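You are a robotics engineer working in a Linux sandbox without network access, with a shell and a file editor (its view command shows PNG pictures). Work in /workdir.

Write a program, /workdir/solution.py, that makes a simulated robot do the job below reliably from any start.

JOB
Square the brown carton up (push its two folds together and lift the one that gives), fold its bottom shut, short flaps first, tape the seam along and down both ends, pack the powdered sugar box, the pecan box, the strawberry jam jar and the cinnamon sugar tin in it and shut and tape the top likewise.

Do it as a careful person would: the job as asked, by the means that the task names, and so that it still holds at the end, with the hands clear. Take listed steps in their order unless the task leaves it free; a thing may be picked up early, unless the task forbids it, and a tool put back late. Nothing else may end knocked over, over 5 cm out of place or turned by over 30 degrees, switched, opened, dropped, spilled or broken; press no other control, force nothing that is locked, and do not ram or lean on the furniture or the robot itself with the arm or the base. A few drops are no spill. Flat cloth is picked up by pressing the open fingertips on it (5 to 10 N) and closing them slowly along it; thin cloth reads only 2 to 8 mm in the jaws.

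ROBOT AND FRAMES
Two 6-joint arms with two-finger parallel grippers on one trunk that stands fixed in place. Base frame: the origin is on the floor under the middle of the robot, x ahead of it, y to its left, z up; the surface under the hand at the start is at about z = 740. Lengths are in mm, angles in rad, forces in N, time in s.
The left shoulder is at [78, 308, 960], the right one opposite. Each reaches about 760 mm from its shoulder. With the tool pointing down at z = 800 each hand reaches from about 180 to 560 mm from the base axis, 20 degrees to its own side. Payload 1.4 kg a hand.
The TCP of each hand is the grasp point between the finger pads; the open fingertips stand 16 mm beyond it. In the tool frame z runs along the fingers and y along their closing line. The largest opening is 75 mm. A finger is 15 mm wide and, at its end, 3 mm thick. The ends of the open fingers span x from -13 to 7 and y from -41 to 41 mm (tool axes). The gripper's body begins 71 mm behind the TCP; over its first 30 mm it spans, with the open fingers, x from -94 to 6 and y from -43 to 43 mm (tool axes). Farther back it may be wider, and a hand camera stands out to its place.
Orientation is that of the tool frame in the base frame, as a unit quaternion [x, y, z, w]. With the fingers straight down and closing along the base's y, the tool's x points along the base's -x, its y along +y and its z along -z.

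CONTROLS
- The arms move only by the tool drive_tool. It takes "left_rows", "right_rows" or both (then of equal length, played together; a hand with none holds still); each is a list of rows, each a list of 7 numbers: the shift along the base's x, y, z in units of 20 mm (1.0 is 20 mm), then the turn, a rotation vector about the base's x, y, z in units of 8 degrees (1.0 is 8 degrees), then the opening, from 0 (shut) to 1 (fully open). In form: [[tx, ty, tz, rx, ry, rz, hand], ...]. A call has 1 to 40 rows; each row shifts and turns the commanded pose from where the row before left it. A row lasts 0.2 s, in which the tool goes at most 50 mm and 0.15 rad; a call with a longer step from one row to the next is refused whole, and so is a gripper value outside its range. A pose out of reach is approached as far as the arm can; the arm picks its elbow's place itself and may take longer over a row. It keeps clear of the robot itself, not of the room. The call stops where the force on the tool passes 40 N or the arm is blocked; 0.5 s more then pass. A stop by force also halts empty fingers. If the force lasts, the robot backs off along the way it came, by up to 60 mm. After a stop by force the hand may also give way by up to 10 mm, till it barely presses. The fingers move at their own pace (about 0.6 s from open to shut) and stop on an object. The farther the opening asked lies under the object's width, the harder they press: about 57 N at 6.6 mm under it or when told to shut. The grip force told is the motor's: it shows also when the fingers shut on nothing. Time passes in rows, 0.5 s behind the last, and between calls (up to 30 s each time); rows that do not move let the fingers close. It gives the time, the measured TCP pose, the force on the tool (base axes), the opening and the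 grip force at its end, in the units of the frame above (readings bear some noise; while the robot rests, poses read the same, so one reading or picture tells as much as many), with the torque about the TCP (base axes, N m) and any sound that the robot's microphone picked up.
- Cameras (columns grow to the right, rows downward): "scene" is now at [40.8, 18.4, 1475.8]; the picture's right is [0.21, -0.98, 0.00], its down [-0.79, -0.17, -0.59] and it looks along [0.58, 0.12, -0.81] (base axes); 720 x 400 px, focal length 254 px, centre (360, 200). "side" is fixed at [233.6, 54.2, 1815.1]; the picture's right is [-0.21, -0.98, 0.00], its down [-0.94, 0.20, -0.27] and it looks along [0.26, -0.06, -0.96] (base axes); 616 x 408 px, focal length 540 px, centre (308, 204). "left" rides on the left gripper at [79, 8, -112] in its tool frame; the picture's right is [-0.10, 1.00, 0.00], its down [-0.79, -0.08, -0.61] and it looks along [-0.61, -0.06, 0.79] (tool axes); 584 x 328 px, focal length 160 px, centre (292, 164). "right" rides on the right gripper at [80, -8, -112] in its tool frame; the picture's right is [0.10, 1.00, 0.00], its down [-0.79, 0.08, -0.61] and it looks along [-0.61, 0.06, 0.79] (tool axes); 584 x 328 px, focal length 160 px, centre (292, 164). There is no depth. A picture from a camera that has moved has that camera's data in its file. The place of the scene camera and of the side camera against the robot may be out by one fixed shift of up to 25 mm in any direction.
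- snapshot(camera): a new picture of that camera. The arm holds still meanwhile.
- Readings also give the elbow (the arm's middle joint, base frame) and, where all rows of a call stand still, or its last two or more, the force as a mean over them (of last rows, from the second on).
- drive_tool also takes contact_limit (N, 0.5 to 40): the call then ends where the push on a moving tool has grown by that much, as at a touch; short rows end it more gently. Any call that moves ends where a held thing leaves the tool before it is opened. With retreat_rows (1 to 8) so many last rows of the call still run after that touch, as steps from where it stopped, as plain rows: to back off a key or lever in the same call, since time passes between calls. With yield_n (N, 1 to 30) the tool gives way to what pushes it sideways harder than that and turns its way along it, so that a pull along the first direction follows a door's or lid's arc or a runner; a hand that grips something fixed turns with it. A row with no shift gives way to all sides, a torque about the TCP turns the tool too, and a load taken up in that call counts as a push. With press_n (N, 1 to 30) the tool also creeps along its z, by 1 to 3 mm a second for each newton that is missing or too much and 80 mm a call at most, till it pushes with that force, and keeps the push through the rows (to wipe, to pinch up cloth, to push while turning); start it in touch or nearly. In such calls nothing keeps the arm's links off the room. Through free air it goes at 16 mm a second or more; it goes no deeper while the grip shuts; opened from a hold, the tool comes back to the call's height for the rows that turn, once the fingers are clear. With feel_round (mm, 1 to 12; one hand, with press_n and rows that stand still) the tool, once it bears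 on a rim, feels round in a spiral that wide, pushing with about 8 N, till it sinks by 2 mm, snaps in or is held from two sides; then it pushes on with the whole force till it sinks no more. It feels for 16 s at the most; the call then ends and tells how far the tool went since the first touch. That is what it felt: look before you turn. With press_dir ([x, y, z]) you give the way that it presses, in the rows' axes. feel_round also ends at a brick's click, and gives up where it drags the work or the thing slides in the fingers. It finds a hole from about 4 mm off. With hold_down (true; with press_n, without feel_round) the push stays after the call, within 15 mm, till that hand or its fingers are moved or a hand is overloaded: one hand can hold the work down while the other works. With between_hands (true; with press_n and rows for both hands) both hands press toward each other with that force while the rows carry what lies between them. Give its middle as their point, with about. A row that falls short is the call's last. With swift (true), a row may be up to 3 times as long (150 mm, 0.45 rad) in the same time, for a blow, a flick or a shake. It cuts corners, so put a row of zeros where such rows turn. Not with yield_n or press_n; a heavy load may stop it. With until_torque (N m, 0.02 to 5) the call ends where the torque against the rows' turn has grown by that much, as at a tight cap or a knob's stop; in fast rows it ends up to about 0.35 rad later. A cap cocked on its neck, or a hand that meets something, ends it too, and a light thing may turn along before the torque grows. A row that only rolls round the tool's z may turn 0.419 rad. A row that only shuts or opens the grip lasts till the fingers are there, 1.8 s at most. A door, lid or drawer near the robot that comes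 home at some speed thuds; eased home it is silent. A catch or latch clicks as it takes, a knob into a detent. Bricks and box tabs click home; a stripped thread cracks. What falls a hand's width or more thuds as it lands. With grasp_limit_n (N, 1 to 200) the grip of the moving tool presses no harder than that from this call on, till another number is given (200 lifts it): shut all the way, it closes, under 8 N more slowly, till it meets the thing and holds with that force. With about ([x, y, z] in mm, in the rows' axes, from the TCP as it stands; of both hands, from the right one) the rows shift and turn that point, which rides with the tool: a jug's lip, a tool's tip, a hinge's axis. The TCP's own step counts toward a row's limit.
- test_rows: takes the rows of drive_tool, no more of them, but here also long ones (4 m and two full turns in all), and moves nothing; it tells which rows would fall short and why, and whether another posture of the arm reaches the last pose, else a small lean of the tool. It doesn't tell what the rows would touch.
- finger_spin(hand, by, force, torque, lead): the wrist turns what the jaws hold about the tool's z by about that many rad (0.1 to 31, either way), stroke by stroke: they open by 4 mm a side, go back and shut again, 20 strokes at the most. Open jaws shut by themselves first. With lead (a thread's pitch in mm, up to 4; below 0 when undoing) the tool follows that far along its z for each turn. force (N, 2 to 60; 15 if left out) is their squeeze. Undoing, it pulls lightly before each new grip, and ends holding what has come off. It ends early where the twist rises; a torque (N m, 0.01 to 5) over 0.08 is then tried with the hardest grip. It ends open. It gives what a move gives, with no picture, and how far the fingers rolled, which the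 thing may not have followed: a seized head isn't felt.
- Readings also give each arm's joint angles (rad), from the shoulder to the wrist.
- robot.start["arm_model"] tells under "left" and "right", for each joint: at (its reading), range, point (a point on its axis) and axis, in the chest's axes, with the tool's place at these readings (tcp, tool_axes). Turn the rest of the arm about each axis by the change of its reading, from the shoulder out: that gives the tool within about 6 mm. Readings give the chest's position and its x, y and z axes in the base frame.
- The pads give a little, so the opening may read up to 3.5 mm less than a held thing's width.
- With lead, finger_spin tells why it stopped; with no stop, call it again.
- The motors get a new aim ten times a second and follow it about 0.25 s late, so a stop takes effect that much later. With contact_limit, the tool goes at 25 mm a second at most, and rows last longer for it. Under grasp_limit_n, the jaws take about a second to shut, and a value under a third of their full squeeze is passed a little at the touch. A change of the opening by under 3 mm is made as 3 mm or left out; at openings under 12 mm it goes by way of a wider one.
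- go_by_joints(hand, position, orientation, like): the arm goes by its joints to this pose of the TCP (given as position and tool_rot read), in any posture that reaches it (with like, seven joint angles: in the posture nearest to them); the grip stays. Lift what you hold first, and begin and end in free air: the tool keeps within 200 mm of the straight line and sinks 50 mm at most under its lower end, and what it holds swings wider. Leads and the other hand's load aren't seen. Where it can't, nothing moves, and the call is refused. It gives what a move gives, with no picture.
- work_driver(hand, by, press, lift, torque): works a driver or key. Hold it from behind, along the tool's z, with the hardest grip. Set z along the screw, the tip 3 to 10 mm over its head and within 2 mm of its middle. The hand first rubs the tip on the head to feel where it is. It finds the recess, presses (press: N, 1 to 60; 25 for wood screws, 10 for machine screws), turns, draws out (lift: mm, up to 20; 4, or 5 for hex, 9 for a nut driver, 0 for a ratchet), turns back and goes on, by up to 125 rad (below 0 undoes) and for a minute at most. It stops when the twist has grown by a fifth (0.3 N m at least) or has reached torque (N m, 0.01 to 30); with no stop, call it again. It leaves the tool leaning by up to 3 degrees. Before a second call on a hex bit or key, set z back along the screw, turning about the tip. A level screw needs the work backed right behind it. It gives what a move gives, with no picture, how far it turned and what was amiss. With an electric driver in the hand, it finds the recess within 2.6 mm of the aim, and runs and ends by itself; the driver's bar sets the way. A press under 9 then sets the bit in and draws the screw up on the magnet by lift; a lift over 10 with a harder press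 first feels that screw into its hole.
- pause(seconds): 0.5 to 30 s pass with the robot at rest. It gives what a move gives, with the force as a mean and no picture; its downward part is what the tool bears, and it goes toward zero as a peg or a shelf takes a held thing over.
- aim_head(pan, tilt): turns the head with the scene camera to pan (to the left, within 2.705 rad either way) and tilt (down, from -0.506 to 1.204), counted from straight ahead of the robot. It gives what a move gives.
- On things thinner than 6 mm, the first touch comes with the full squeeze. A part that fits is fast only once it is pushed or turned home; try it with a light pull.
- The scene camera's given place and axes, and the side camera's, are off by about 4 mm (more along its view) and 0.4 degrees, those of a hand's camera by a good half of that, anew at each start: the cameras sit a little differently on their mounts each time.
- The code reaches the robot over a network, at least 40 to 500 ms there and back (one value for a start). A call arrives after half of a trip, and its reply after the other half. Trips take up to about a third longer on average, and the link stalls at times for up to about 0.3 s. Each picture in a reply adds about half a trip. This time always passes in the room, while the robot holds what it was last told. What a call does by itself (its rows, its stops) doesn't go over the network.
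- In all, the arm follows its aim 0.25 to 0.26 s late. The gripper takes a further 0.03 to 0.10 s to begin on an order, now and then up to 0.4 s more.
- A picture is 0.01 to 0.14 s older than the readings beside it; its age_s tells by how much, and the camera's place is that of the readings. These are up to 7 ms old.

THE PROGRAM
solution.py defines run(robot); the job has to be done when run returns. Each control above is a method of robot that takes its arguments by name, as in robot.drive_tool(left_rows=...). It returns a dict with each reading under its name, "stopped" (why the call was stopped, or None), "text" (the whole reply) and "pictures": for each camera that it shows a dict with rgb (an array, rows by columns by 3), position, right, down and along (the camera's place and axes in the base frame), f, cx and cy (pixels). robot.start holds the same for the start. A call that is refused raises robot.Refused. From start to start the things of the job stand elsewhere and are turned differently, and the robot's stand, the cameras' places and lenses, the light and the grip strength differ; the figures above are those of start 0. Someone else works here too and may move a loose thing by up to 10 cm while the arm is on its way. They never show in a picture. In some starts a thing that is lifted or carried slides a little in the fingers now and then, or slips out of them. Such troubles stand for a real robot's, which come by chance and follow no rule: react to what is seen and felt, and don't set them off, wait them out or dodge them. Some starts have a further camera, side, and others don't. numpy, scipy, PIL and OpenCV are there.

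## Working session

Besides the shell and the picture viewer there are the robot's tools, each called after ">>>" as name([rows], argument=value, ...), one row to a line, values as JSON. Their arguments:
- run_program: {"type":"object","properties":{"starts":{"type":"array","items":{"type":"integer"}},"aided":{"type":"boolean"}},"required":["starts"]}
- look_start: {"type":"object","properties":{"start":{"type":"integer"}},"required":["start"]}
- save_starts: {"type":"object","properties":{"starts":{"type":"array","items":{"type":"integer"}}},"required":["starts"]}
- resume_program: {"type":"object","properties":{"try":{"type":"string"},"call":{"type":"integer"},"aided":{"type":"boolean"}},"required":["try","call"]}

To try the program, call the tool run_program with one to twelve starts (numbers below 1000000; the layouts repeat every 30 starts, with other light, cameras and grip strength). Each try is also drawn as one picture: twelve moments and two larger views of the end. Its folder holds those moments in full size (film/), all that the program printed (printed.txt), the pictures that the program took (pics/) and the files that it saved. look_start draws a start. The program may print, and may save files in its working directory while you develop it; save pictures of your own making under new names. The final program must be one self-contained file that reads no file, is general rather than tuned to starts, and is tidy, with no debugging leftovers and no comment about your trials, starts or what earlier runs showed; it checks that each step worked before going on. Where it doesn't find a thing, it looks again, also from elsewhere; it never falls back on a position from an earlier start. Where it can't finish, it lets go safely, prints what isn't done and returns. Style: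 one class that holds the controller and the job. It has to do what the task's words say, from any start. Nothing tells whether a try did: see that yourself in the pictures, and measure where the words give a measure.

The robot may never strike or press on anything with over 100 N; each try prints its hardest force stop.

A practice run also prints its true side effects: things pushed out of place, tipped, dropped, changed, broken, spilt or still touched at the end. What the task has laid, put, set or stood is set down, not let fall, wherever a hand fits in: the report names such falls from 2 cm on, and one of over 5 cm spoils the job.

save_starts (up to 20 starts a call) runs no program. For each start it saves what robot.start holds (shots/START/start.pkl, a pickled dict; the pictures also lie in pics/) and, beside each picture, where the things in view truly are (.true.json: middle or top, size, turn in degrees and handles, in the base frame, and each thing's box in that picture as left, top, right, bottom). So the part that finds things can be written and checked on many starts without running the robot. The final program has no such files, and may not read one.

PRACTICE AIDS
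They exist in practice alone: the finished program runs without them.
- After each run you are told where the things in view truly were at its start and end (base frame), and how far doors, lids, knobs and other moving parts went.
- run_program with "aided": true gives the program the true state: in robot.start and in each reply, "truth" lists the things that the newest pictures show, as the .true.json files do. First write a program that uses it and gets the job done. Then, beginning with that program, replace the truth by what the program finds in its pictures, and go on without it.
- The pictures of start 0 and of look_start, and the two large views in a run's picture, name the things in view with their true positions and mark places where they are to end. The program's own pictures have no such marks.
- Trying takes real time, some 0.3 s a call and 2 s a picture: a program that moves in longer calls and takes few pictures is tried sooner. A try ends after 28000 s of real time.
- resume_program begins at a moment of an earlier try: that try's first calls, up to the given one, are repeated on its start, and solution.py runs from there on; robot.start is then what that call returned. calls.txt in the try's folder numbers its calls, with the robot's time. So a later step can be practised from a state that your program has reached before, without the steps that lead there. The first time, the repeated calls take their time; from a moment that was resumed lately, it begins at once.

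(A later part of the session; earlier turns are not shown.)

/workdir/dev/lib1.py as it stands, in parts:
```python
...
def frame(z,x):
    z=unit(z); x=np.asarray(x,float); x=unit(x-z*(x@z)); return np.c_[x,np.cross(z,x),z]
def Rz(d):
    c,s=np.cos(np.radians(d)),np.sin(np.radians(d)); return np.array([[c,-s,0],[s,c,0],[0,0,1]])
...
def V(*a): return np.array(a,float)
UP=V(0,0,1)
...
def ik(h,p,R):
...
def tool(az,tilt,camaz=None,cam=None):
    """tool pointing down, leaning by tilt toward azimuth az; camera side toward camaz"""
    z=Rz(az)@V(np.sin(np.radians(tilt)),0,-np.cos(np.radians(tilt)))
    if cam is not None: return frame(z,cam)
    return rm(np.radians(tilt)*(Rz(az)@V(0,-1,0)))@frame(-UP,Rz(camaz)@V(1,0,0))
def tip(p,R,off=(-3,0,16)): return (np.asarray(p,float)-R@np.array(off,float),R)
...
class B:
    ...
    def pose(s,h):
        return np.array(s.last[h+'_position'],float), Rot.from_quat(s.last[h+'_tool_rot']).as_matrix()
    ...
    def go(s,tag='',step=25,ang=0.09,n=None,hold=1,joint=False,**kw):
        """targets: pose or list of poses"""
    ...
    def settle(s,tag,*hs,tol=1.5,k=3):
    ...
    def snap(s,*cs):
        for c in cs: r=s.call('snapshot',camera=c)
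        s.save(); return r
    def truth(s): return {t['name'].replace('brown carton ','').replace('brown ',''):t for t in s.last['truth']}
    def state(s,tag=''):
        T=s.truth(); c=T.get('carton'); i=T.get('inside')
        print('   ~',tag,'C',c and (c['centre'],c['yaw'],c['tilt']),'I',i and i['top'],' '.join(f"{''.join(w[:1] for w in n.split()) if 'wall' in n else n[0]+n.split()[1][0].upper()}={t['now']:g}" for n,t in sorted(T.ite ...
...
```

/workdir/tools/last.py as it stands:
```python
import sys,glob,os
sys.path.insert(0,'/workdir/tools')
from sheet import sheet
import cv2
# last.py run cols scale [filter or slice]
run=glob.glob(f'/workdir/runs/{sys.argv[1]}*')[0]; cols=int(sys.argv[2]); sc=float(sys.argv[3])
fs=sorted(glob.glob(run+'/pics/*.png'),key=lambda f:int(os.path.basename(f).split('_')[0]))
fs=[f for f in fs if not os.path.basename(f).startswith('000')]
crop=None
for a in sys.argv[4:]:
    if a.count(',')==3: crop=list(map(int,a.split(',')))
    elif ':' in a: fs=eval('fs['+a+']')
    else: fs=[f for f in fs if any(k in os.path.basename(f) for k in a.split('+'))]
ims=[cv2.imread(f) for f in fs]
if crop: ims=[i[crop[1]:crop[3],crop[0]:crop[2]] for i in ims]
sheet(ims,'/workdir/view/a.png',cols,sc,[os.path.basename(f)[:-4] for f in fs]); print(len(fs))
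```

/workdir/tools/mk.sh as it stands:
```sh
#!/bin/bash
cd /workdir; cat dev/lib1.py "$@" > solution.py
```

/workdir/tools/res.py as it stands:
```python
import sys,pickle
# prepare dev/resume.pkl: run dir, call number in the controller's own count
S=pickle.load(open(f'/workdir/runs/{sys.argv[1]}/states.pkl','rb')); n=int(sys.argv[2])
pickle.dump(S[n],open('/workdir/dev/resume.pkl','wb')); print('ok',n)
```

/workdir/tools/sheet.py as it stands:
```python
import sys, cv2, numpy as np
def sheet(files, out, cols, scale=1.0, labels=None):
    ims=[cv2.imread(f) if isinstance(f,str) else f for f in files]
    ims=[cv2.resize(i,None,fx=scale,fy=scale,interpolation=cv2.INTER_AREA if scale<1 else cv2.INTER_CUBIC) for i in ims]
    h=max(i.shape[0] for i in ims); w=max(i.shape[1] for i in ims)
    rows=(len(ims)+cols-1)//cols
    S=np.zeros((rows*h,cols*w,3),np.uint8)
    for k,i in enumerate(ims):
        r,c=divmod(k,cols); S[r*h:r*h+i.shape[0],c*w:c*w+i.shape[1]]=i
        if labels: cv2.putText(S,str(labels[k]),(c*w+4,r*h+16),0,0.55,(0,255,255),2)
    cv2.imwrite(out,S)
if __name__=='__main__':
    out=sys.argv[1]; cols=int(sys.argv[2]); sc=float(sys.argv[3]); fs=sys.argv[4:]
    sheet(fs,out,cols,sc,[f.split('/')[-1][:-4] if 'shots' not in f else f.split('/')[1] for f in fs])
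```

View /workdir/start0/pics/000_scene.png

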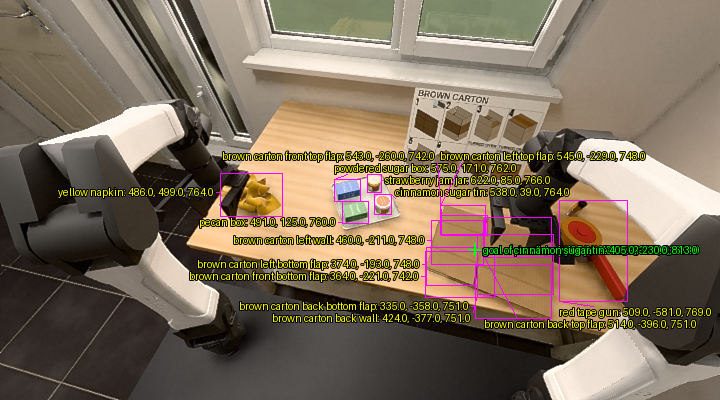

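View /workdir/start0/pics/000_side.png

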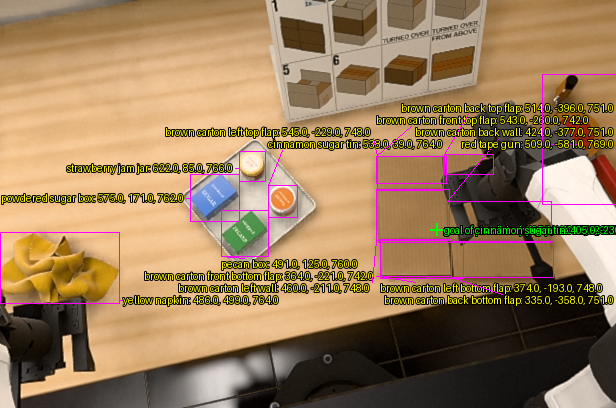

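```bash
cd /workdir; cat runs/026_start0/calls.txt | cut -c1-150 | tail -12; cat runs/028_start0/printed.txt | cut -c1-200 | tail -40; ls runs/027_start0/pics runs/029_start0/pics
```

```text
5 12.7 s drive_tool
6 14.5 s drive_tool
7 15.7 s drive_tool
8 16.9 s drive_tool
9 18.2 s drive_tool
10 18.3 s snapshot
11 20.0 s drive_tool
12 23.0 s drive_tool
13 23.1 s snapshot
14 31.8 s drive_tool
15 34.0 s drive_tool
16 34.1 s snapshot
(array([ 16.4,  18.8, 138. , -66.9,  43.6,  -0. ]), np.float64(21.107309194654505)) (array([  7.7,  47.5, 122.3, -79.7,  52.3,  45. ]), np.float64(8.263083372287468))
(array([ -17.5,   61.5,  144.9,  -87.1,  -46.2, -154.5]), np.float64(-36.50686599669416))
#17 m l t38 p [381.8 132.8 814.1] e [-3.1  0.4 -1.3] dq [ 0.1 -0.   0.2  0.3 -0.4  0.6] F [1.4 1.  3.8] w 0.0 
#17 m r t38 p [ 462.5  -62.5 1012.5] e [2.3 0.  8.4] dq [-0.2 -0.3 -0.4 -0.9  0.   0.2] F [ 0.4 -0.7  0.6] w 21.8 
    roller [437.5 -42.6 799. ] [482.0, -77.0, 941.0]
#20 s* r t42 p [ 458.4  -61.4 1001.8] e [-1.8  1.1 -2.3] dq [0.2 0.  0.2 0.2 0.  0.1] F [-5.6 -2.5 -2.4] w 21.8 
    roller [426.4 -44.3 789. ] [475.0, -76.0, 930.0]
#21 dn r t44 p [459.3 -60.6 965.4] e [-1.   1.9  1.3] dq [ 0.3 -0.6 -0.4  1.4  0.  -0.2] F [ 0.8 -0.3  1. ] w 21.8 
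    roller [427.6 -44.  752.5] [477.0, -76.0, 894.0]
#22 pr r t46 p [458.9 -60.3 963.9] e [-1.3  2.2 -0.2] dq [ 0.3 -0.2 -0.   0.5  0.  -0.1] F [ 0.6 -0.6  5.9] w 21.8 
    roller [427.7 -43.4 751. ] [477.0, -76.0, 894.0]
#24 r30 r t48 p [438.7 -48.6 966.1] e [ 4.4 -1.1  2. ] dq [-0.2  0.7 -0.4 -1.4 -0.3 -0.7] F [ 7.2  1.1 -0.5] w 21.8 
    roller [414.8 -30.8 752.3] [459.0, -64.0, 895.0]
#25 r60 r t49 p [412.  -32.4 966.9] e [3.7 0.1 2.8] dq [-0.2  0.6 -0.4 -1.   0.1 -0.9] F [ 5.6  1.1 -0.7] w 21.8 
    roller [387.8 -15.2 753.1] [432.0, -48.0, 895.0]
#26 r90 r t51 p [385.9 -17.3 967.6] e [3.6 0.2 3.5] dq [-0.   0.6 -0.2 -1.7 -0.2 -1.1] F [ 4.8  1.  -3.2] w 21.8 
    roller [363.5   0.6 753.7] [407.0, -33.0, 896.0]
#29 up r t54 p [ 383.9  -17.5 1000.1] e [ 1.6  0.  -3.9] dq [ 0.   0.7  0.1 -0.4 -0.2 -1.1] F [  0.3  -0.9 -10.1] w 21.8 
    roller [355.8  -2.5 786.6] [402.0, -34.0, 926.0]
runs/027_start0/pics:
021_scene.json
021_scene.png
029_left.json
029_left.png
034_left.json
034_left.png
039_left.json
039_left.png
044_left.json
044_left.png
049_left.json
049_left.png

runs/029_start0/pics:
038_scene.json
038_scene.png
042_left.json
042_left.png
044_left.json
044_left.png
047_left.json
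047_left.png
049_left.json
049_left.png
052_left.json
052_left.png
054_left.json
054_left.png
056_left.json
056_left.png
059_left.json
059_left.png
```

```bash
cd /workdir; python3 tools/last.py 027 2 1.0 left; python3 - <<'E'
import cv2,numpy as np
a=cv2.imread('/workdir/view/a.png'); print(a.shape)
E
```

```text
5
(984, 1168, 3)
```

View /workdir/view/a.png

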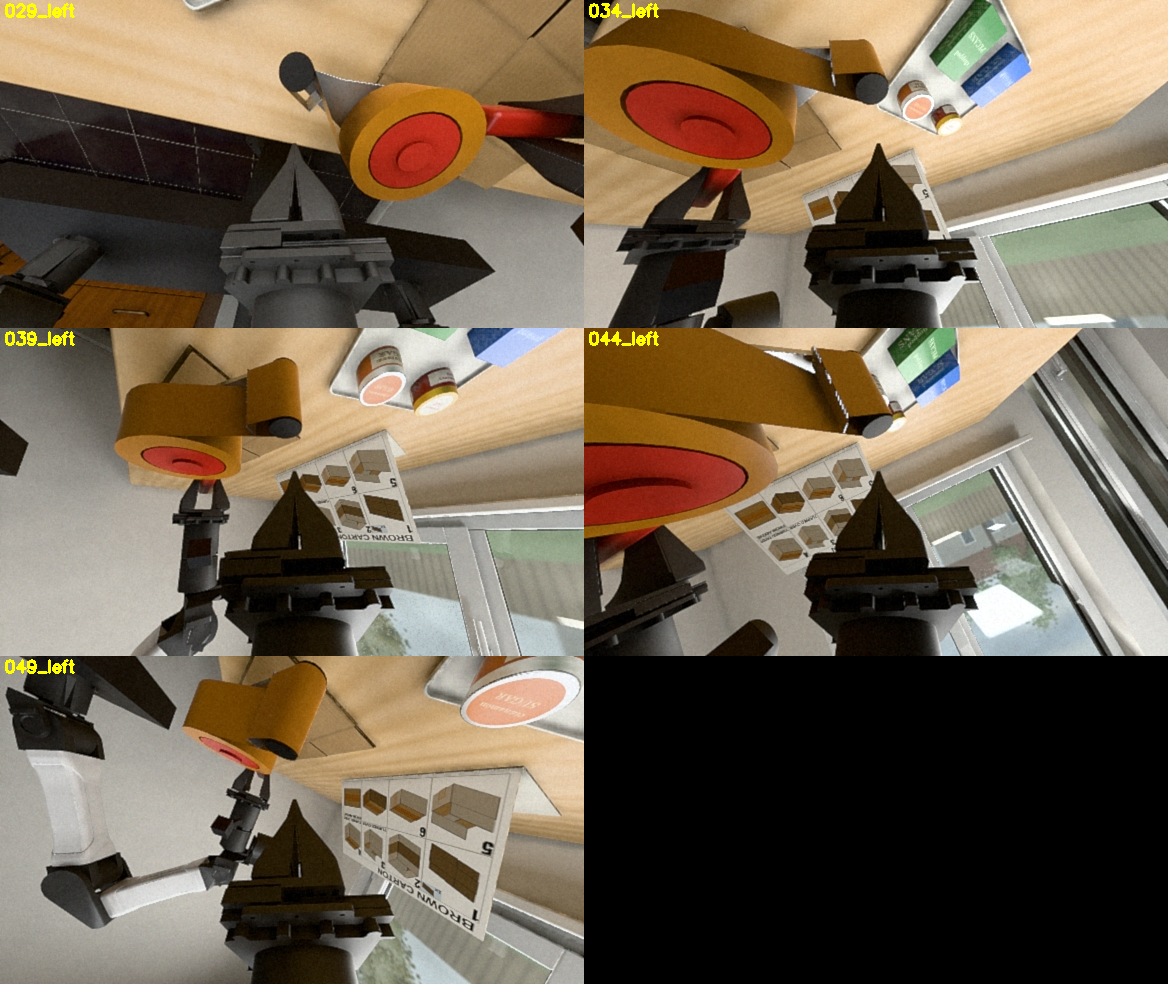

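```bash
cd /workdir; cat > dev/e11.py <<'E'
def run(robot):
    b=B(robot); b.load['right'][:]=0
    GR,Gp=b.mem['G']; gt=lambda *x: GR@V(*x)+Gp
    b.mem['Wright']=(5.0,gt(20,-5,25)); b.mem['atright']=gt(143,-52,29)
    d=Rz(150)@V(1,0,0)
    def gun(p,phi):
        gx=-UP*np.cos(np.radians(phi))+d*np.sin(np.radians(phi)); gz=np.cross(-UP,-d)
        R=frame(gz,gx)@GR.T
        return V(*p)-R@gt(143,-52,29),R
    S=V(500,-350,762)
    def ro():
        p,R=b.pose('right'); print('    roller',p+R@gt(143,-52,29), b.truth().get('red tape gun',{}).get('centre'))
    print(ik('right',*gun(S,0)),ik('right',*gun(S+d*120,0)))
    b.go('m',right=gun(S+UP*40,0),left=tip((520,-190,790),tool(-45,40,camaz=200)),gl=0,joint=True); b.settle('s','right','left'); ro()
    b.go('pin',left=tip((520,-190,745),tool(-45,40,camaz=200)),fl=-UP*10,step=10)
    b.go('dn',right=gun(S,0),step=8); ro()
    b.go('pr',fr=-UP*12,n=4); ro(); b.snap('left')
    for s in (30,60,90,120):
        b.go(f'r{s}',right=gun(S+d*s,0),step=8); ro()
    b.snap('left','scene'); print([n for n in b.truth()])
    b.go('up',right=gun(S+d*120+UP*50,0),fr=(0,0,0),step=8); ro(); b.snap('left','scene'); b.state()
E
tools/mk.sh dev/e11.py; python3 tools/res.py 026_start0 16
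```

```text
ok 16
```

>>> resume_program(try="runs/026_start0", call=16, aided=true)

```text
start 0: the program ran to its end; ended at 61 s after 17 calls; force stops 0; side effects: brunch carton left is still touched; gc gun is still touched; picture: runs/030_start0/film.png
truly, at the start (base frame, mm): brown carton middle [454.0, -240.0, 742.0], turned -102.0 degrees; powdered sugar box middle [575.0, 171.0, 762.0], turned -152.0 degrees; brown carton inside top [405.0, -230.0, 813.0], turned -102.0 degrees; pecan box middle [491.0, 125.0, 760.0], turned -152.0 degrees; strawberry jam jar middle [622.0, 85.0, 766.0], turned -152.0 degrees; cinnamon sugar tin middle [538.0, 39.0, 764.0], turned -152.0 degrees; brown carton front bottom flap middle [364.0, -221.0, 742.0], turned to 0.0 degrees (shut 90.0, open 0.0); brown carton left bottom flap middle [374.0, -193.0, 748.0], turned to 0.0 degrees (shut 90.0, open 0.0); brown carton back bottom flap middle [335.0, -358.0, 751.0], turned to 0.0 degrees (shut 90.0, open 0.0); brown carton left wall middle [460.0, -211.0, 748.0], turned to 2.0 degrees (shut 90.0, open 0.0); brown carton back wall middle [424.0, -377.0, 751.0], turned to 178.0 degrees (shut 90.0, open 0.0); brown carton left top flap middle [545.0, -229.0, 748.0], turned to 0.0 degrees (shut 90.0, open 0.0); brown carton front top flap middle [543.0, -260.0, 742.0], turned to 0.0 degrees (shut 90.0, open 0.0); yellow napkin middle [486.0, 499.0, 764.0], its own corners [[453.0, 529.0, 741.0], [474.0, 381.0, 745.0], [515.0, 525.0, 799.0], [494.0, 623.0, 729.0]], 22% lying open; brown carton back top flap middle [514.0, -396.0, 751.0], turned to 0.0 degrees (shut 90.0, open 0.0); red tape gun middle [509.0, -581.0, 769.0], turned 13.0 degrees
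truly, at the end (base frame, mm): brown carton middle [452.0, -231.0, 742.0], turned -103.0 degrees; powdered sugar box middle [575.0, 171.0, 762.0], turned -152.0 degrees; brown carton inside top [404.0, -220.0, 814.0], turned -103.0 degrees; pecan box middle [491.0, 125.0, 760.0], turned -152.0 degrees; strawberry jam jar middle [622.0, 85.0, 766.0], turned -152.0 degrees; cinnamon sugar tin middle [538.0, 39.0, 764.0], turned -152.0 degrees; brown carton left top flap middle [544.0, -221.0, 748.0], turned to 0.0 degrees (shut 90.0, open 0.0); brown carton left wall middle [459.0, -202.0, 748.0], turned to 2.0 degrees (shut 90.0, open 0.0); red tape gun middle [446.0, -321.0, 951.0], turned 137.0 degrees; brown carton left bottom flap middle [373.0, -182.0, 748.0], turned to 0.0 degrees (shut 90.0, open 0.0); brown carton front bottom flap middle [363.0, -210.0, 742.0], turned to 0.0 degrees (shut 90.0, open 0.0); brown carton back wall middle [420.0, -367.0, 751.0], turned to 178.0 degrees (shut 90.0, open 0.0); brown carton back top flap middle [509.0, -388.0, 750.0], turned to 0.4 degrees (shut 90.0, open 0.0); brown carton back bottom flap middle [331.0, -347.0, 751.0], turned to 0.0 degrees (shut 90.0, open 0.0); toppings tray middle [556.0, 106.0, 746.0], turned -152.0 degrees; carton leaflet middle [807.0, -213.0, 873.0], turned -90.0 degrees
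truly, parts that move: brown carton front bottom flap turns from 90 (shut) to 0 (open) degrees: 0 at the start, 0 to 0 on the way, 0 at the end; brown carton left bottom flap turns from 90 (shut) to 0 (open) degrees: 0 at the start, 0 to 0 on the way, 0 at the end; brown carton back bottom flap turns from 90 (shut) to 0 (open) degrees: 0 at the start, 0 to 0 on the way, 0 at the end; brown carton left wall turns from 90 (shut) to 0 (open) degrees: 2 at the start, 2 to 2 on the way, 2 at the end; brown carton back wall turns from 90 (shut) to 0 (open) degrees: 178 at the start, 178 to 178 on the way, 178 at the end; brown carton left top flap turns from 90 (shut) to 0 (open) degrees: 0 at the start, 0 to 0 on the way, 0 at the end; brown carton front top flap turns from 90 (shut) to 0 (open) degrees: 0 at the start, 0 to 0 on the way, 0 at the end; brown carton back top flap turns from 90 (shut) to 0 (open) degrees: 0 at the start, 0 to 0.5 on the way, 0.4 at the end

#21 pin l t48 p [ 504.4 -182.   765.2] e [-5.7  1.9  8.7] dq [-0.3 -1.3 -0.3  3.3  0.4 -0.1] F [-5.7  6.5 19.2] w 0.0 
   !! unreachable dn right [ 530.3 -367.5  975. ] [-28.6  34.7 107.8 -52.5  88.6  -0. ] -0.6493790320865429
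#22 dn r t50 p [ 535.5 -371.3  976.1] e [ 5.2 -3.8  1.1] dq [-0.1  0.3 -0.1 -1.5 -1.6  0. ] F [ 1.2 -0.8  0. ] w 21.8 
    roller [ 510.3 -355.5  762.3] [555.0, -381.0, 911.0]
   !! unreachable pr right [ 530.3 -367.5  975. ] [-28.6  34.7 107.8 -52.5  88.6  -0. ] -0.6493790320868129
#23 pr r t51 p [ 534.3 -370.9  969.3] e [ 4.1 -3.4 -5.8] dq [-0.2  1.   0.6 -3.1 -1.6  0.4] F [-0.1  0.8  8.8] w 21.8 
    roller [ 508.4 -354.4  755.6] [552.0, -380.0, 906.0]
   !! unreachable r30 right [ 504.3 -352.5  975. ] [-28.6  29.7 116.5 -56.2  88.6  -0. ] -0.5508464391643741
#25 r30 r t53 p [ 513.4 -357.   971.9] e [ 9.1 -4.5 -3.1] dq [ 0.1  1.1  0.  -2.8 -1.9 -3.2] F [ 6.7 -3.6  5.1] w 21.8 
    roller [ 499.8 -348.3  756.6] [534.0, -371.0, 909.0]
   !! unreachable r60 right [ 478.3 -337.5  975. ] [-28.4  24.9 124.6 -59.5  88.4  -0. ] -0.43680972825498543
#26 r60 r t55 p [ 486.6 -342.5  971.8] e [ 8.3 -5.  -3.2] dq [ 0.   0.8  0.  -0.8 -1.9 -4.2] F [ 5.4 -4.1  4.2] w 21.8 
    roller [ 470.5 -332.3  756.8] [507.0, -356.0, 908.0]
   !! unreachable r90 right [ 452.4 -322.5  975. ] [-28.3  20.  132.3 -62.3  88.3  -0. ] -0.30329821245972255
#27 r90 r t56 p [ 460.7 -328.6  972.8] e [ 8.4 -6.1 -2.2] dq [-0.2  1.5  0.4 -5.  -1.7 -3.1] F [ 3.4 -4.1  3.7] w 21.8 
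    roller [ 451.3 -321.7  757.3] [483.0, -343.0, 910.0]
   !! unreachable r120 right [ 426.4 -307.5  975. ] [-28.1  15.  139.7 -64.7  88.1  -0. ] -0.1448592846520853
#28 r120 r t58 p [ 433.9 -312.6  972.7] e [ 7.5 -5.1 -2.3] dq [-0.   1.8  0.5 -6.1 -1.5 -2.2] F [ 3.6 -3.9  4.2] w 21.8 
    roller [ 423.7 -305.2  757.2] [457.0, -327.0, 910.0]
['carton', 'powdered sugar box', 'inside', 'pecan box', 'strawberry jam jar', 'cinnamon sugar tin', 'left top flap', 'left wall', 'red tape gun', 'left bottom flap', 'front bottom flap', 'back wall', 'back top flap', 'back bottom flap', 'toppings tray', 'carton leaflet']
   !! unreachable up right [ 426.4 -307.5 1025. ] [-28.1   5.9 135.4 -51.3  88.1  -0. ] -0.1448592846520853
#31 up r t60 p [ 431.  -310.2 1017.7] e [ 4.7 -2.7 -7.3] dq [ 0.1  1.6  0.5 -2.3 -1.2  0. ] F [-0.4 -0.2 -7.6] w 21.8 
    roller [ 402.2 -292.8  804.5] [448.0, -322.0, 951.0]
   ~  C ([452.0, -231.0, 742.0], -103.0, 0) I [404.0, -220.0, 814.0] bB=0 fB=0 lB=0 bT=0.4 lT=0 bw=178 lw=2
```

```bash
cd /workdir; python3 tools/last.py 030 2 0.9; head -12 runs/030_start0/printed.txt | cut -c1-200
```

```text
6
(array([-28.6,  34.7, 107.8, -52.5,  88.6,  -0. ]), np.float64(-0.6493790320865429)) (array([-28.1,  15. , 139.7, -64.7,  88.1,  -0. ]), np.float64(-0.1448592846520853))
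   !! unreachable m right [ 530.3 -367.5 1015. ] [-28.6  29.8 105.1 -44.8  88.6  -0. ] -0.6493790320865429
#17 m l t42 p [ 507.4 -186.8  808.4] e [-2.6 -2.9  6.9] dq [-0.3 -1.2  0.9 -0.3 -0.2 -0.1] F [-10.1  10.4   1.9] w 0.0 
#17 m r t42 p [ 533.8 -370.  1018.2] e [ 3.6 -2.5  3.1] dq [-0.1 -0.5  0.2 -0.1 -1.9  0. ] F [-6.5  4.3 -3.7] w 21.8 
#20 s* r t46 p [ 535.3 -371.  1015. ] e [ 5.1 -3.5 -0.1] dq [-0.1  0.4 -0.2 -1.5 -1.6  1.4] F [ 1.7 -1.6 -3.5] w 21.8 
#20 s* l t46 p [ 509.1 -184.2  800.5] e [-0.9 -0.3 -1. ] dq [-0.2  0.2 -0.3  0.4  0.4 -0.1] F [-3.1  4.5  0.8] w 0.0 
    roller [ 505.4 -352.3  802. ] [553.0, -380.0, 948.0]
#21 pin l t48 p [ 504.4 -182.   765.2] e [-5.7  1.9  8.7] dq [-0.3 -1.3 -0.3  3.3  0.4 -0.1] F [-5.7  6.5 19.2] w 0.0 
   !! unreachable dn right [ 530.3 -367.5  975. ] [-28.6  34.7 107.8 -52.5  88.6  -0. ] -0.6493790320865429
#22 dn r t50 p [ 535.5 -371.3  976.1] e [ 5.2 -3.8  1.1] dq [-0.1  0.3 -0.1 -1.5 -1.6  0. ] F [ 1.2 -0.8  0. ] w 21.8 
    roller [ 510.3 -355.5  762.3] [555.0, -381.0, 911.0]
   !! unreachable pr right [ 530.3 -367.5  975. ] [-28.6  34.7 107.8 -52.5  88.6  -0. ] -0.6493790320868129
```

View /workdir/view/a.png

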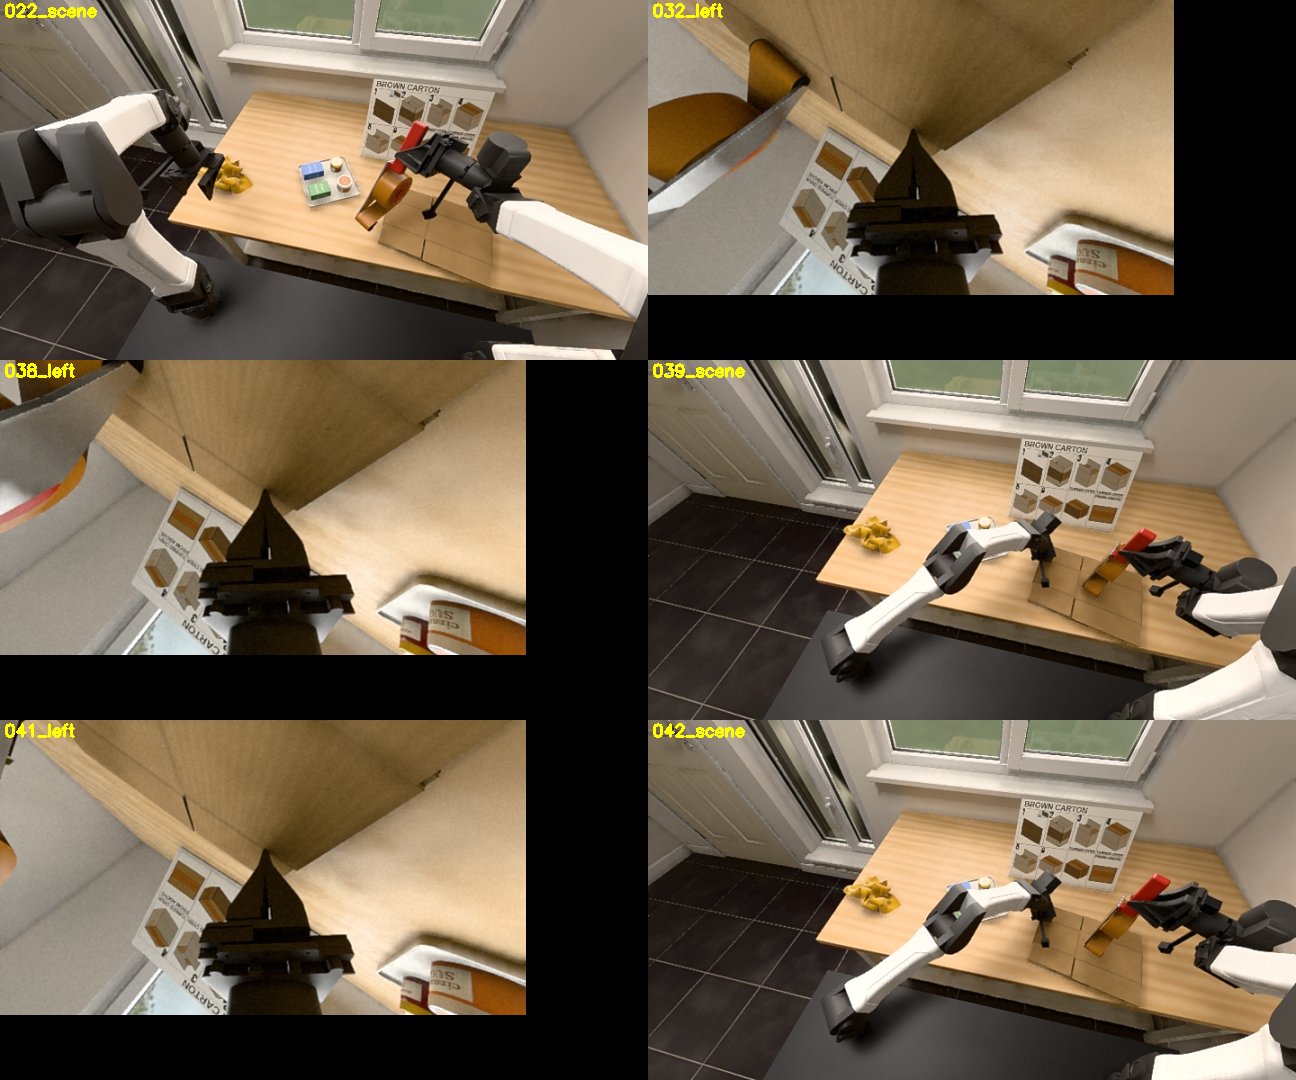

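```bash
cd /workdir; cat > dev/e11.py <<'E'
def run(robot):
    b=B(robot); b.load['right'][:]=0
    GR,Gp=b.mem['G']; gt=lambda *x: GR@V(*x)+Gp
    b.mem['Wright']=(5.0,gt(20,-5,25)); b.mem['atright']=gt(143,-52,29)
    d=Rz(105)@V(1,0,0)
    def gun(p,phi):
        gx=-UP*np.cos(np.radians(phi))+d*np.sin(np.radians(phi)); gz=np.cross(-UP,-d)
        R=frame(gz,gx)@GR.T
        return V(*p)-R@gt(143,-52,29),R
    S=V(520,-440,760); ph=-35
    def ro():
        p,R=b.pose('right'); print('    roller',p+R@gt(143,-52,29), b.truth().get('red tape gun',{}).get('centre'))
    print(ik('right',*gun(S,ph)),ik('right',*gun(S+d*120,ph)))
    b.quiet=True
    b.go('m',right=gun(S+UP*40,ph),left=tip((370,-165,790),tool(-70,30,camaz=-30)),gl=0,joint=True); b.settle('s','right','left'); ro()
    b.go('pin',left=tip((370,-165,745),tool(-70,30,camaz=-30)),fl=-UP*10,step=10); b.quiet=False
    b.go('dn',right=gun(S,ph),step=8); ro()
    b.go('pr',fr=-UP*18,n=4,hold=5); ro(); b.snap('left')
    for s in (50,100,50,0):
        b.go(f'r{s}',right=gun(S+d*s,ph),step=6); ro()
        if s==100: b.snap('left','scene')
    print([n for n in b.truth()])
    b.go('up',right=gun(S+UP*50,ph),fr=(0,0,0),step=8); ro(); b.snap('left','scene'); b.state()
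E
tools/mk.sh dev/e11.py; python3 tools/res.py 026_start0 16
```

```text
ok 16
```

>>> resume_program(try="runs/026_start0", call=16, aided=true)

```text
start 0: the program ran to its end; ended at 68 s after 18 calls; force stops 0; side effects: brunch carton left bottom is still touched; gc gun is still touched; picture: runs/031_start0/film.png
truly, at the start (base frame, mm): brown carton middle [454.0, -240.0, 742.0], turned -102.0 degrees; powdered sugar box middle [575.0, 171.0, 762.0], turned -152.0 degrees; brown carton inside top [405.0, -230.0, 813.0], turned -102.0 degrees; pecan box middle [491.0, 125.0, 760.0], turned -152.0 degrees; strawberry jam jar middle [622.0, 85.0, 766.0], turned -152.0 degrees; cinnamon sugar tin middle [538.0, 39.0, 764.0], turned -152.0 degrees; brown carton front bottom flap middle [364.0, -221.0, 742.0], turned to 0.0 degrees (shut 90.0, open 0.0); brown carton left bottom flap middle [374.0, -193.0, 748.0], turned to 0.0 degrees (shut 90.0, open 0.0); brown carton back bottom flap middle [335.0, -358.0, 751.0], turned to 0.0 degrees (shut 90.0, open 0.0); brown carton left wall middle [460.0, -211.0, 748.0], turned to 2.0 degrees (shut 90.0, open 0.0); brown carton back wall middle [424.0, -377.0, 751.0], turned to 178.0 degrees (shut 90.0, open 0.0); brown carton left top flap middle [545.0, -229.0, 748.0], turned to 0.0 degrees (shut 90.0, open 0.0); brown carton front top flap middle [543.0, -260.0, 742.0], turned to 0.0 degrees (shut 90.0, open 0.0); yellow napkin middle [486.0, 499.0, 764.0], its own corners [[453.0, 529.0, 741.0], [474.0, 381.0, 745.0], [515.0, 525.0, 799.0], [494.0, 623.0, 729.0]], 22% lying open; brown carton back top flap middle [514.0, -396.0, 751.0], turned to 0.0 degrees (shut 90.0, open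 0.0); red tape gun middle [509.0, -581.0, 769.0], turned 13.0 degrees
truly, at the end (base frame, mm): brown carton middle [456.0, -237.0, 742.0], turned -102.0 degrees; powdered sugar box middle [575.0, 171.0, 762.0], turned -152.0 degrees; brown carton inside top [408.0, -227.0, 813.0], turned -102.0 degrees; pecan box middle [491.0, 125.0, 760.0], turned -152.0 degrees; strawberry jam jar middle [622.0, 85.0, 766.0], turned -152.0 degrees; cinnamon sugar tin middle [538.0, 39.0, 764.0], turned -152.0 degrees; brown carton left bottom flap middle [377.0, -189.0, 748.0], turned to 0.4 degrees (shut 90.0, open 0.0); brown carton front bottom flap middle [367.0, -218.0, 742.0], turned to -0.0 degrees (shut 90.0, open 0.0); red tape gun middle [503.0, -397.0, 940.0], turned -79.0 degrees; brown carton left wall middle [462.0, -208.0, 748.0], turned to 2.0 degrees (shut 90.0, open 0.0); brown carton left top flap middle [548.0, -226.0, 748.0], turned to 0.0 degrees (shut 90.0, open 0.0); brown carton back bottom flap middle [337.0, -355.0, 751.0], turned to 0.0 degrees (shut 90.0, open 0.0); brown carton back top flap middle [516.0, -393.0, 750.0], turned to 0.5 degrees (shut 90.0, open 0.0); brown carton back wall middle [427.0, -374.0, 751.0], turned to 178.0 degrees (shut 90.0, open 0.0); toppings tray middle [556.0, 106.0, 746.0], turned -152.0 degrees; carton leaflet middle [807.0, -213.0, 873.0], turned -90.0 degrees
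truly, parts that move: brown carton front bottom flap turns from 90 (shut) to 0 (open) degrees: 0 at the start, -0.1 to 0 on the way, -0 at the end; brown carton left bottom flap turns from 90 (shut) to 0 (open) degrees: 0 at the start, 0 to 0.5 on the way, 0.4 at the end; brown carton back bottom flap turns from 90 (shut) to 0 (open) degrees: 0 at the start, 0 to 0 on the way, 0 at the end; brown carton left wall turns from 90 (shut) to 0 (open) degrees: 2 at the start, 2 to 2 on the way, 2 at the end; brown carton back wall turns from 90 (shut) to 0 (open) degrees: 178 at the start, 178 to 178 on the way, 178 at the end; brown carton left top flap turns from 90 (shut) to 0 (open) degrees: 0 at the start, 0 to 0 on the way, 0 at the end; brown carton front top flap turns from 90 (shut) to 0 (open) degrees: 0 at the start, 0 to 0 on the way, 0 at the end; brown carton back top flap turns from 90 (shut) to 0 (open) degrees: 0 at the start, 0 to 0.6 on the way, 0.5 at the end
(array([-14.3,  14.9, 151.7, -76.6,  29.3, -35. ]), np.float64(11.397305630366589)) (array([ 11.3,   9.6, 159.7, -79.3,   3.7, -35. ]), np.float64(8.251332483676777))
   !! unreachable m left [ 369.8 -158.7  805. ] [-56.   43.6  97.9   9.2  -6.9 152.2] -34.18874425323773
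    roller [ 520.4 -440.6  800.2] [509.0, -399.0, 945.0]
   !! unreachable pin left [ 369.8 -158.7  760. ] [-56.   50.1  98.5   2.2  -6.9 152.2] -34.18874425323773
#23 dn r t52 p [ 496.4 -350.6  957.4] e [ 0.6 -0.9  2.8] dq [-0.1  0.2  0.1 -1.   0.  -0.2] F [1.  1.3 1.6] w 21.8 
    roller [ 523.5 -442.1  763.8] [510.0, -399.0, 908.0]
#24 pr r t55 p [ 491.7 -349.1  954.5] e [ 0.2  0.1 -0. ] dq [0. 0. 0. 0. 0. 0.] F [0.3 0.4 0.7] w 21.8 stopped in row 9 (right hand): the arm was blocked; the commanded pose is now the measured one
    roller [ 518.4 -440.4  760.7] [506.0, -398.0, 908.0]
#26 r50 r t57 p [ 481.4 -300.6  956.9] e [-1.4  0.8  2.3] dq [-0.1 -0.   0.4 -1.   0.6 -0.8] F [ 5.7 -1.6 -8.2] w 21.8 
    roller [ 509.  -393.7  764.1] [496.0, -352.0, 908.0]
#27 r100 r t60 p [ 467.8 -251.7  957.2] e [-2.1  1.4  2.6] dq [ 0.1  0.2  0.6 -1.8  0.6 -0.6] F [ 5.7 -0.6 -7.1] w 21.8 
    roller [ 496.7 -343.5  764. ] [483.0, -303.0, 908.0]
#30 r50 r t63 p [ 480.5 -301.   956.7] e [-2.3  0.4  2.1] dq [ 0.1  0.1  0.8 -1.6 -0.1 -0.5] F [-5.3  2.1 -2.2] w 21.8 
    roller [ 508.  -393.1  763.4] [495.0, -351.0, 908.0]
#31 r0 r t66 p [ 492.8 -348.9  956.8] e [-3.   0.8  2.2] dq [ 0.2 -0.7  0.9 -0.4 -0.3 -0.7] F [-5.8  2.5 -0.3] w 21.8 
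    roller [ 518.7 -441.7  763.6] [507.0, -398.0, 908.0]
['carton', 'powdered sugar box', 'inside', 'pecan box', 'strawberry jam jar', 'cinnamon sugar tin', 'left bottom flap', 'front bottom flap', 'red tape gun', 'left wall', 'left top flap', 'back top flap', 'back wall', 'back bottom flap', 'toppings tray', 'carton leaflet']
#32 up r t68 p [ 491.9 -347.9  992. ] e [ -3.9   1.8 -12.6] dq [ 0.2  0.5  1.2  0.2 -0.1 -0.6] F [  0.5   1.4 -10.2] w 21.8 
    roller [ 510.5 -438.7  797.1] [504.0, -397.0, 941.0]
   ~  C ([456.0, -237.0, 742.0], -102.0, 0) I [408.0, -227.0, 813.0] bB=0 fB=-0 lB=0.4 bT=0.5 lT=0 bw=178 lw=2
```

```bash
cd /workdir; python3 tools/last.py 031 2 0.8 1:; head -6 runs/031_start0/printed.txt | cut -c1-200
```

```text
5
(array([-14.3,  14.9, 151.7, -76.6,  29.3, -35. ]), np.float64(11.397305630366589)) (array([ 11.3,   9.6, 159.7, -79.3,   3.7, -35. ]), np.float64(8.251332483676777))
   !! unreachable m left [ 369.8 -158.7  805. ] [-56.   43.6  97.9   9.2  -6.9 152.2] -34.18874425323773
    roller [ 520.4 -440.6  800.2] [509.0, -399.0, 945.0]
   !! unreachable pin left [ 369.8 -158.7  760. ] [-56.   50.1  98.5   2.2  -6.9 152.2] -34.18874425323773
#23 dn r t52 p [ 496.4 -350.6  957.4] e [ 0.6 -0.9  2.8] dq [-0.1  0.2  0.1 -1.   0.  -0.2] F [1.  1.3 1.6] w 21.8 
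    roller [ 523.5 -442.1  763.8] [510.0, -399.0, 908.0]
```

View /workdir/view/a.png

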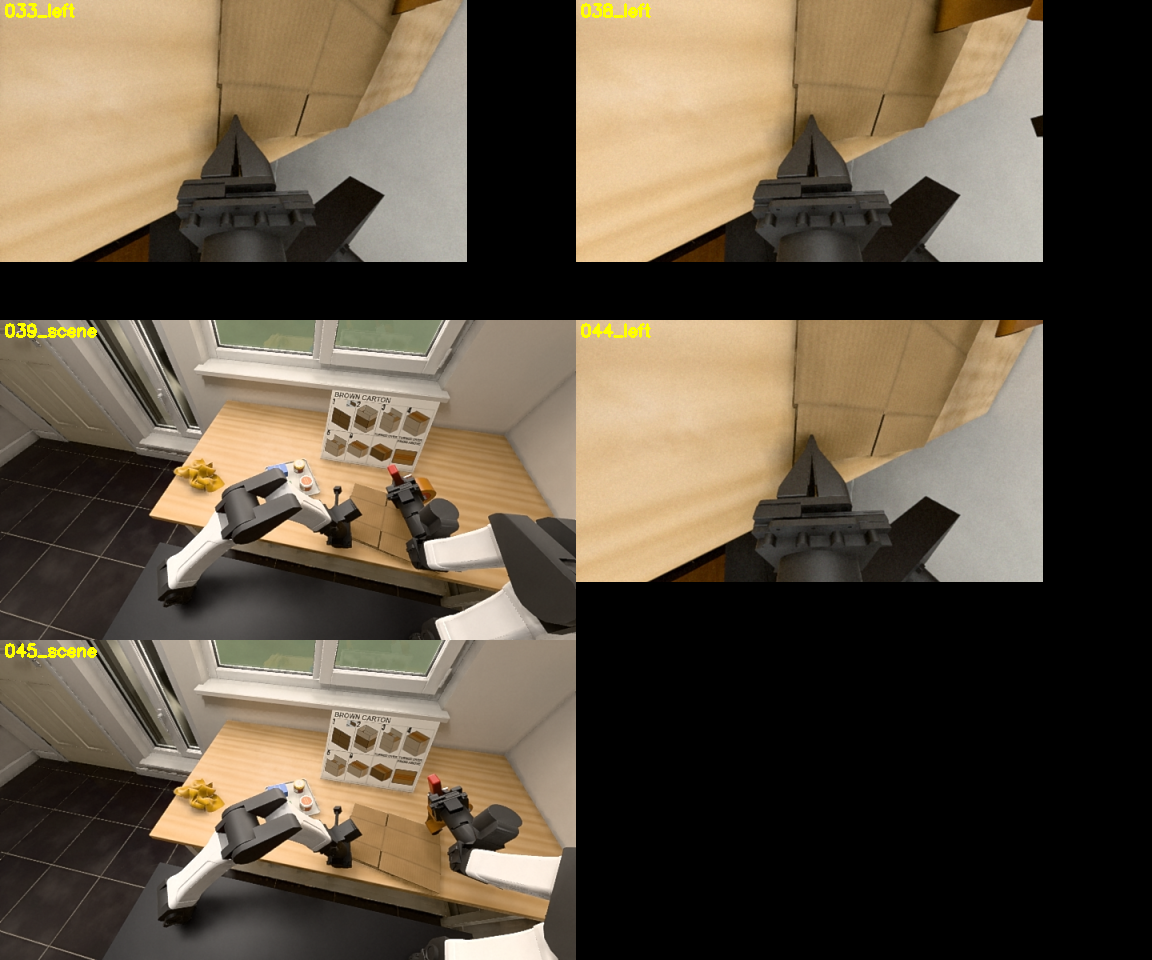

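```bash
cd /workdir; cat > /tmp/lay.py <<'E'
import json,glob,numpy as np,cv2
def T(s):
    d={}
    for f in glob.glob(f'shots/{s}/pics/*.true.json'):
        for t in json.load(open(f))['things']: d[t['name']]=t
    return d
W=np.full((5*240,6*260,3),255,np.uint8)
for s in range(30):
    d=T(s); ox,oy=(s%6)*260,(s//6)*240
    px=lambda p:(int(ox+110-p[1]/5.2),int(oy+215-p[0]/4.6*0.885))
    def rect(c,yaw,x0,x1,y0,y1,col):
        a=np.radians(yaw); R=np.array([[np.cos(a),-np.sin(a)],[np.sin(a),np.cos(a)]])
        cv2.polylines(W,[np.array([px(np.array(c[:2])+R@p) for p in [(x0,y0),(x1,y0),(x1,y1),(x0,y1)]])],True,col,1)
    c=d['brown carton']; rect(c['centre'],c['yaw'],-100,240,-127,127,(0,90,160))
    it=[d[k] for k in d if any(w in k for w in('sugar','pecan','jam'))]
    for t in it: rect(t['centre'],t['yaw'],-t['size'][0]/2,t['size'][0]/2,-t['size'][1]/2,t['size'][1]/2,(200,0,0))
    tc=np.mean([t['centre'] for t in it],0); rect(tc,it[0]['yaw'],-100,100,-100,100,(120,120,120))
    g=d.get('red tape gun')
    if g: rect(g['centre'],g['yaw'],-153,153,-62,62,(0,0,255))
    for y in(300,-300): cv2.circle(W,px((60,y)),3,(0,0,0),-1)
    cv2.circle(W,px((60,300)),int(650/5.2),(0,180,0),1)
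    cv2.putText(W,str(s),(ox+5,oy+15),0,0.5,(0,0,0))
    print(s,c['centre'][:2],c['yaw'],tc[:2].round(),it[0]['yaw'],g and (g['centre'][:2],g['yaw']),[ (k,d[k].get('centre')) for k in d if 'leaf' in k])
cv2.imwrite('view/a.png',W)
E
python3 /tmp/lay.py
```

```text
0 [454.0, -240.0] -102.0 [556. 105.] -152.0 ([509.0, -581.0], 13.0) []Traceback (most recent call last):
  File "/tmp/lay.py", line 14, in <module>
    c=d['brown carton']; rect(c['centre'],c['yaw'],-100,240,-127,127,(0,90,160))
      ~^^^^^^^^^^^^^^^^
KeyError: 'brown carton'
```

View /workdir/view/a.png

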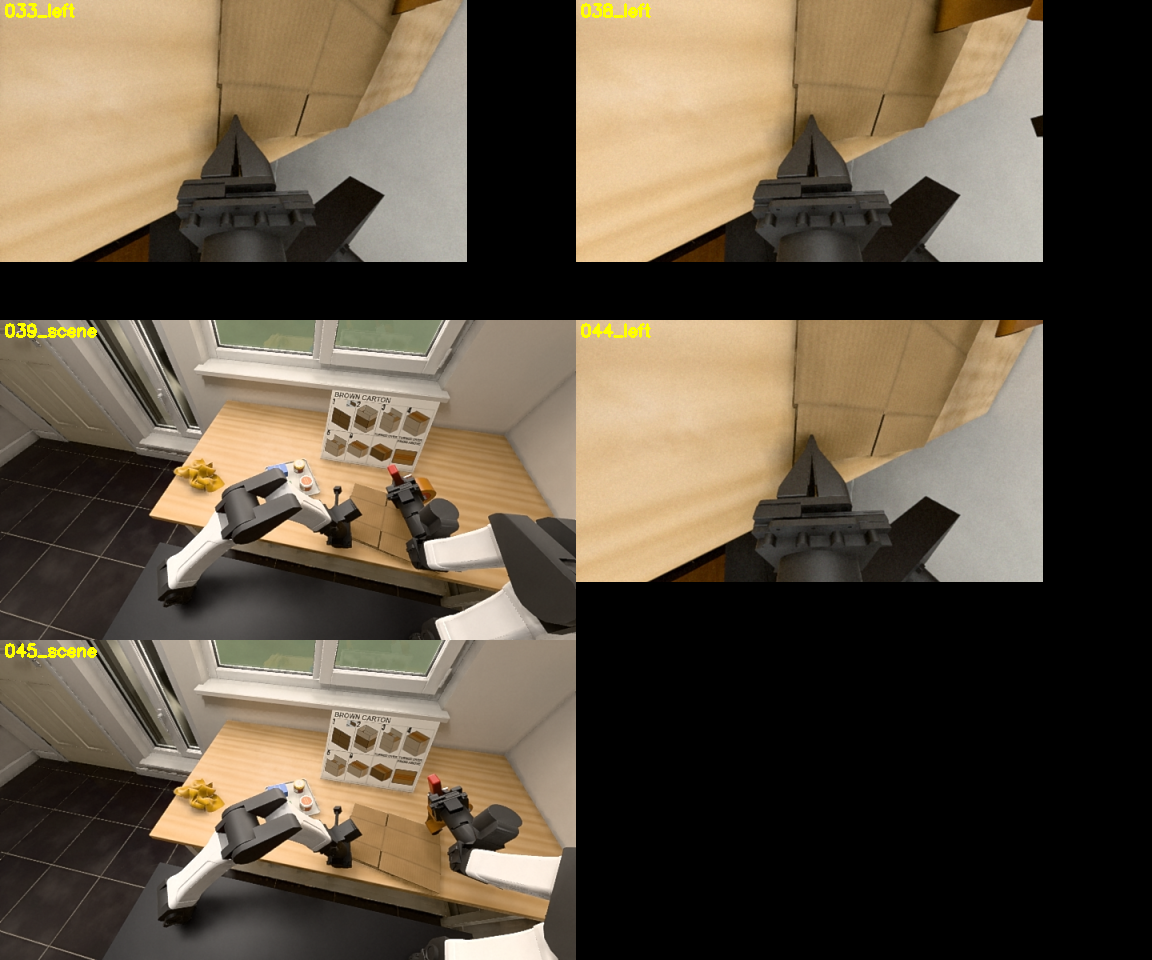

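```bash
cd /workdir; python3 - <<'E'
import json,glob,collections
C=collections.Counter()
for s in range(30):
    d={}
    for f in glob.glob(f'shots/{s}/pics/*.true.json'):
        for t in json.load(open(f))['things']: d[t['name']]=t
    C.update(d.keys())
print(C)
E
sed -i "s/c=d\['brown carton'\]; /c=d.get('brown carton') or dict(centre=np.array(d['brown carton front bottom flap']['pivot'])+55.6*np.array([-np.sin(np.radians(d['brown carton inside']['yaw'])),np.cos(np.radians(d['brown carton inside']['yaw'])),0]),yaw=d['brown carton inside']['yaw']); /" /tmp/lay.py; python3 /tmp/lay.py
```

```text
Counter({'powdered sugar box': 30, 'brown carton inside': 30, 'pecan box': 30, 'strawberry jam jar': 30, 'cinnamon sugar tin': 30, 'brown carton front bottom flap': 30, 'brown carton left bottom flap': 30, 'brown carton back bottom flap': 30, 'brown carton left wall': 30, 'brown carton back wall': 30, 'brown carton left top flap': 30, 'brown carton front top flap': 30, 'brown carton back top flap': 30, 'brown carton': 27, 'yellow napkin': 24, 'toppings tray': 18, 'red tape gun': 6, 'brown carton right bottom flap': 4, 'carton leaflet': 4})
0 [454.0, -240.0] -102.0 [556. 105.] -152.0 ([509.0, -581.0], 13.0) []
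1 [ 503.97294897 -114.37343576] -116.0 [586. 245.] 153.0 None []
2 [414.0, -271.0] -99.0 [472.  55.] 45.0 None []
3 [520.0, -86.0] -83.0 [509. 228.] -99.0 None []
4 [471.0, -225.0] -74.0 [482.  50.] -3.0 None []
5 [489.0, -123.0] -111.0 [490. 172.] 120.0 None []
6 [514.0, -141.0] -69.0 [582. 126.] -18.0 None []
7 [530.0, -87.0] -92.0 [472. 179.] 151.0 None []
8 [556.0, -266.0] -108.0 [516.  62.] -108.0 None []
9 [487.0, -318.0] -119.0 [460.  15.] -67.0 None []
10 [451.0, -147.0] -108.0 [387. 181.] -118.0 None [('carton leaflet', [708.0, -105.0, 873.0])]
11 [445.0, -210.0] -90.0 [561. 132.] 97.0 ([495.0, -545.0], 5.0) []
12 [496.0, -242.0] -88.0 [506.  12.] 90.0 ([469.0, -568.0], -9.0) []
13 [404.0, -111.0] -104.0 [372. 218.] -179.0 None [('carton leaflet', [704.0, -110.0, 873.0])]
14 [405.0, -114.0] -118.0 [352. 203.] -95.0 None [('carton leaflet', [733.0, -132.0, 873.0])]
15 [491.0, -155.0] -90.0 [552.  71.] 85.0 None []
16 [428.0, -101.0] -83.0 [461. 263.] -34.0 None []
17 [508.0, -287.0] -74.0 [621.  96.] -116.0 None []
18 [442.0, -270.0] -98.0 [444.  42.] 169.0 None []
19 [ 494.97294897 -153.37343576] -116.0 [456. 186.] -145.0 None []
20 [483.0, -237.0] -68.0 [399.  14.] 176.0 None []
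21 [431.0, -176.0] -63.0 [372. 172.] -124.0 None [('carton leaflet', [755.0, -246.0, 873.0])]
22 [470.0, -240.0] -97.0 [563.  82.] -167.0 None []
23 [ 507.5708328  -243.10158939] -109.0 [434. -11.] 90.0 None []
24 [451.0, -249.0] -92.0 [420.  11.] -30.0 None []
25 [411.0, -289.0] -85.0 [423.  76.] 11.0 ([420.0, -601.0], 19.0) []
26 [520.0, -248.0] -122.0 [522.  96.] 117.0 ([529.0, -567.0], 6.0) []
27 [523.0, -211.0] -115.0 [501. 121.] -114.0 None []
28 [405.0, -300.0] -83.0 [435.  29.] 100.0 ([470.0, -617.0], 7.0) []
29 [499.0, -149.0] -74.0 [498. 261.] -47.0 None []
```

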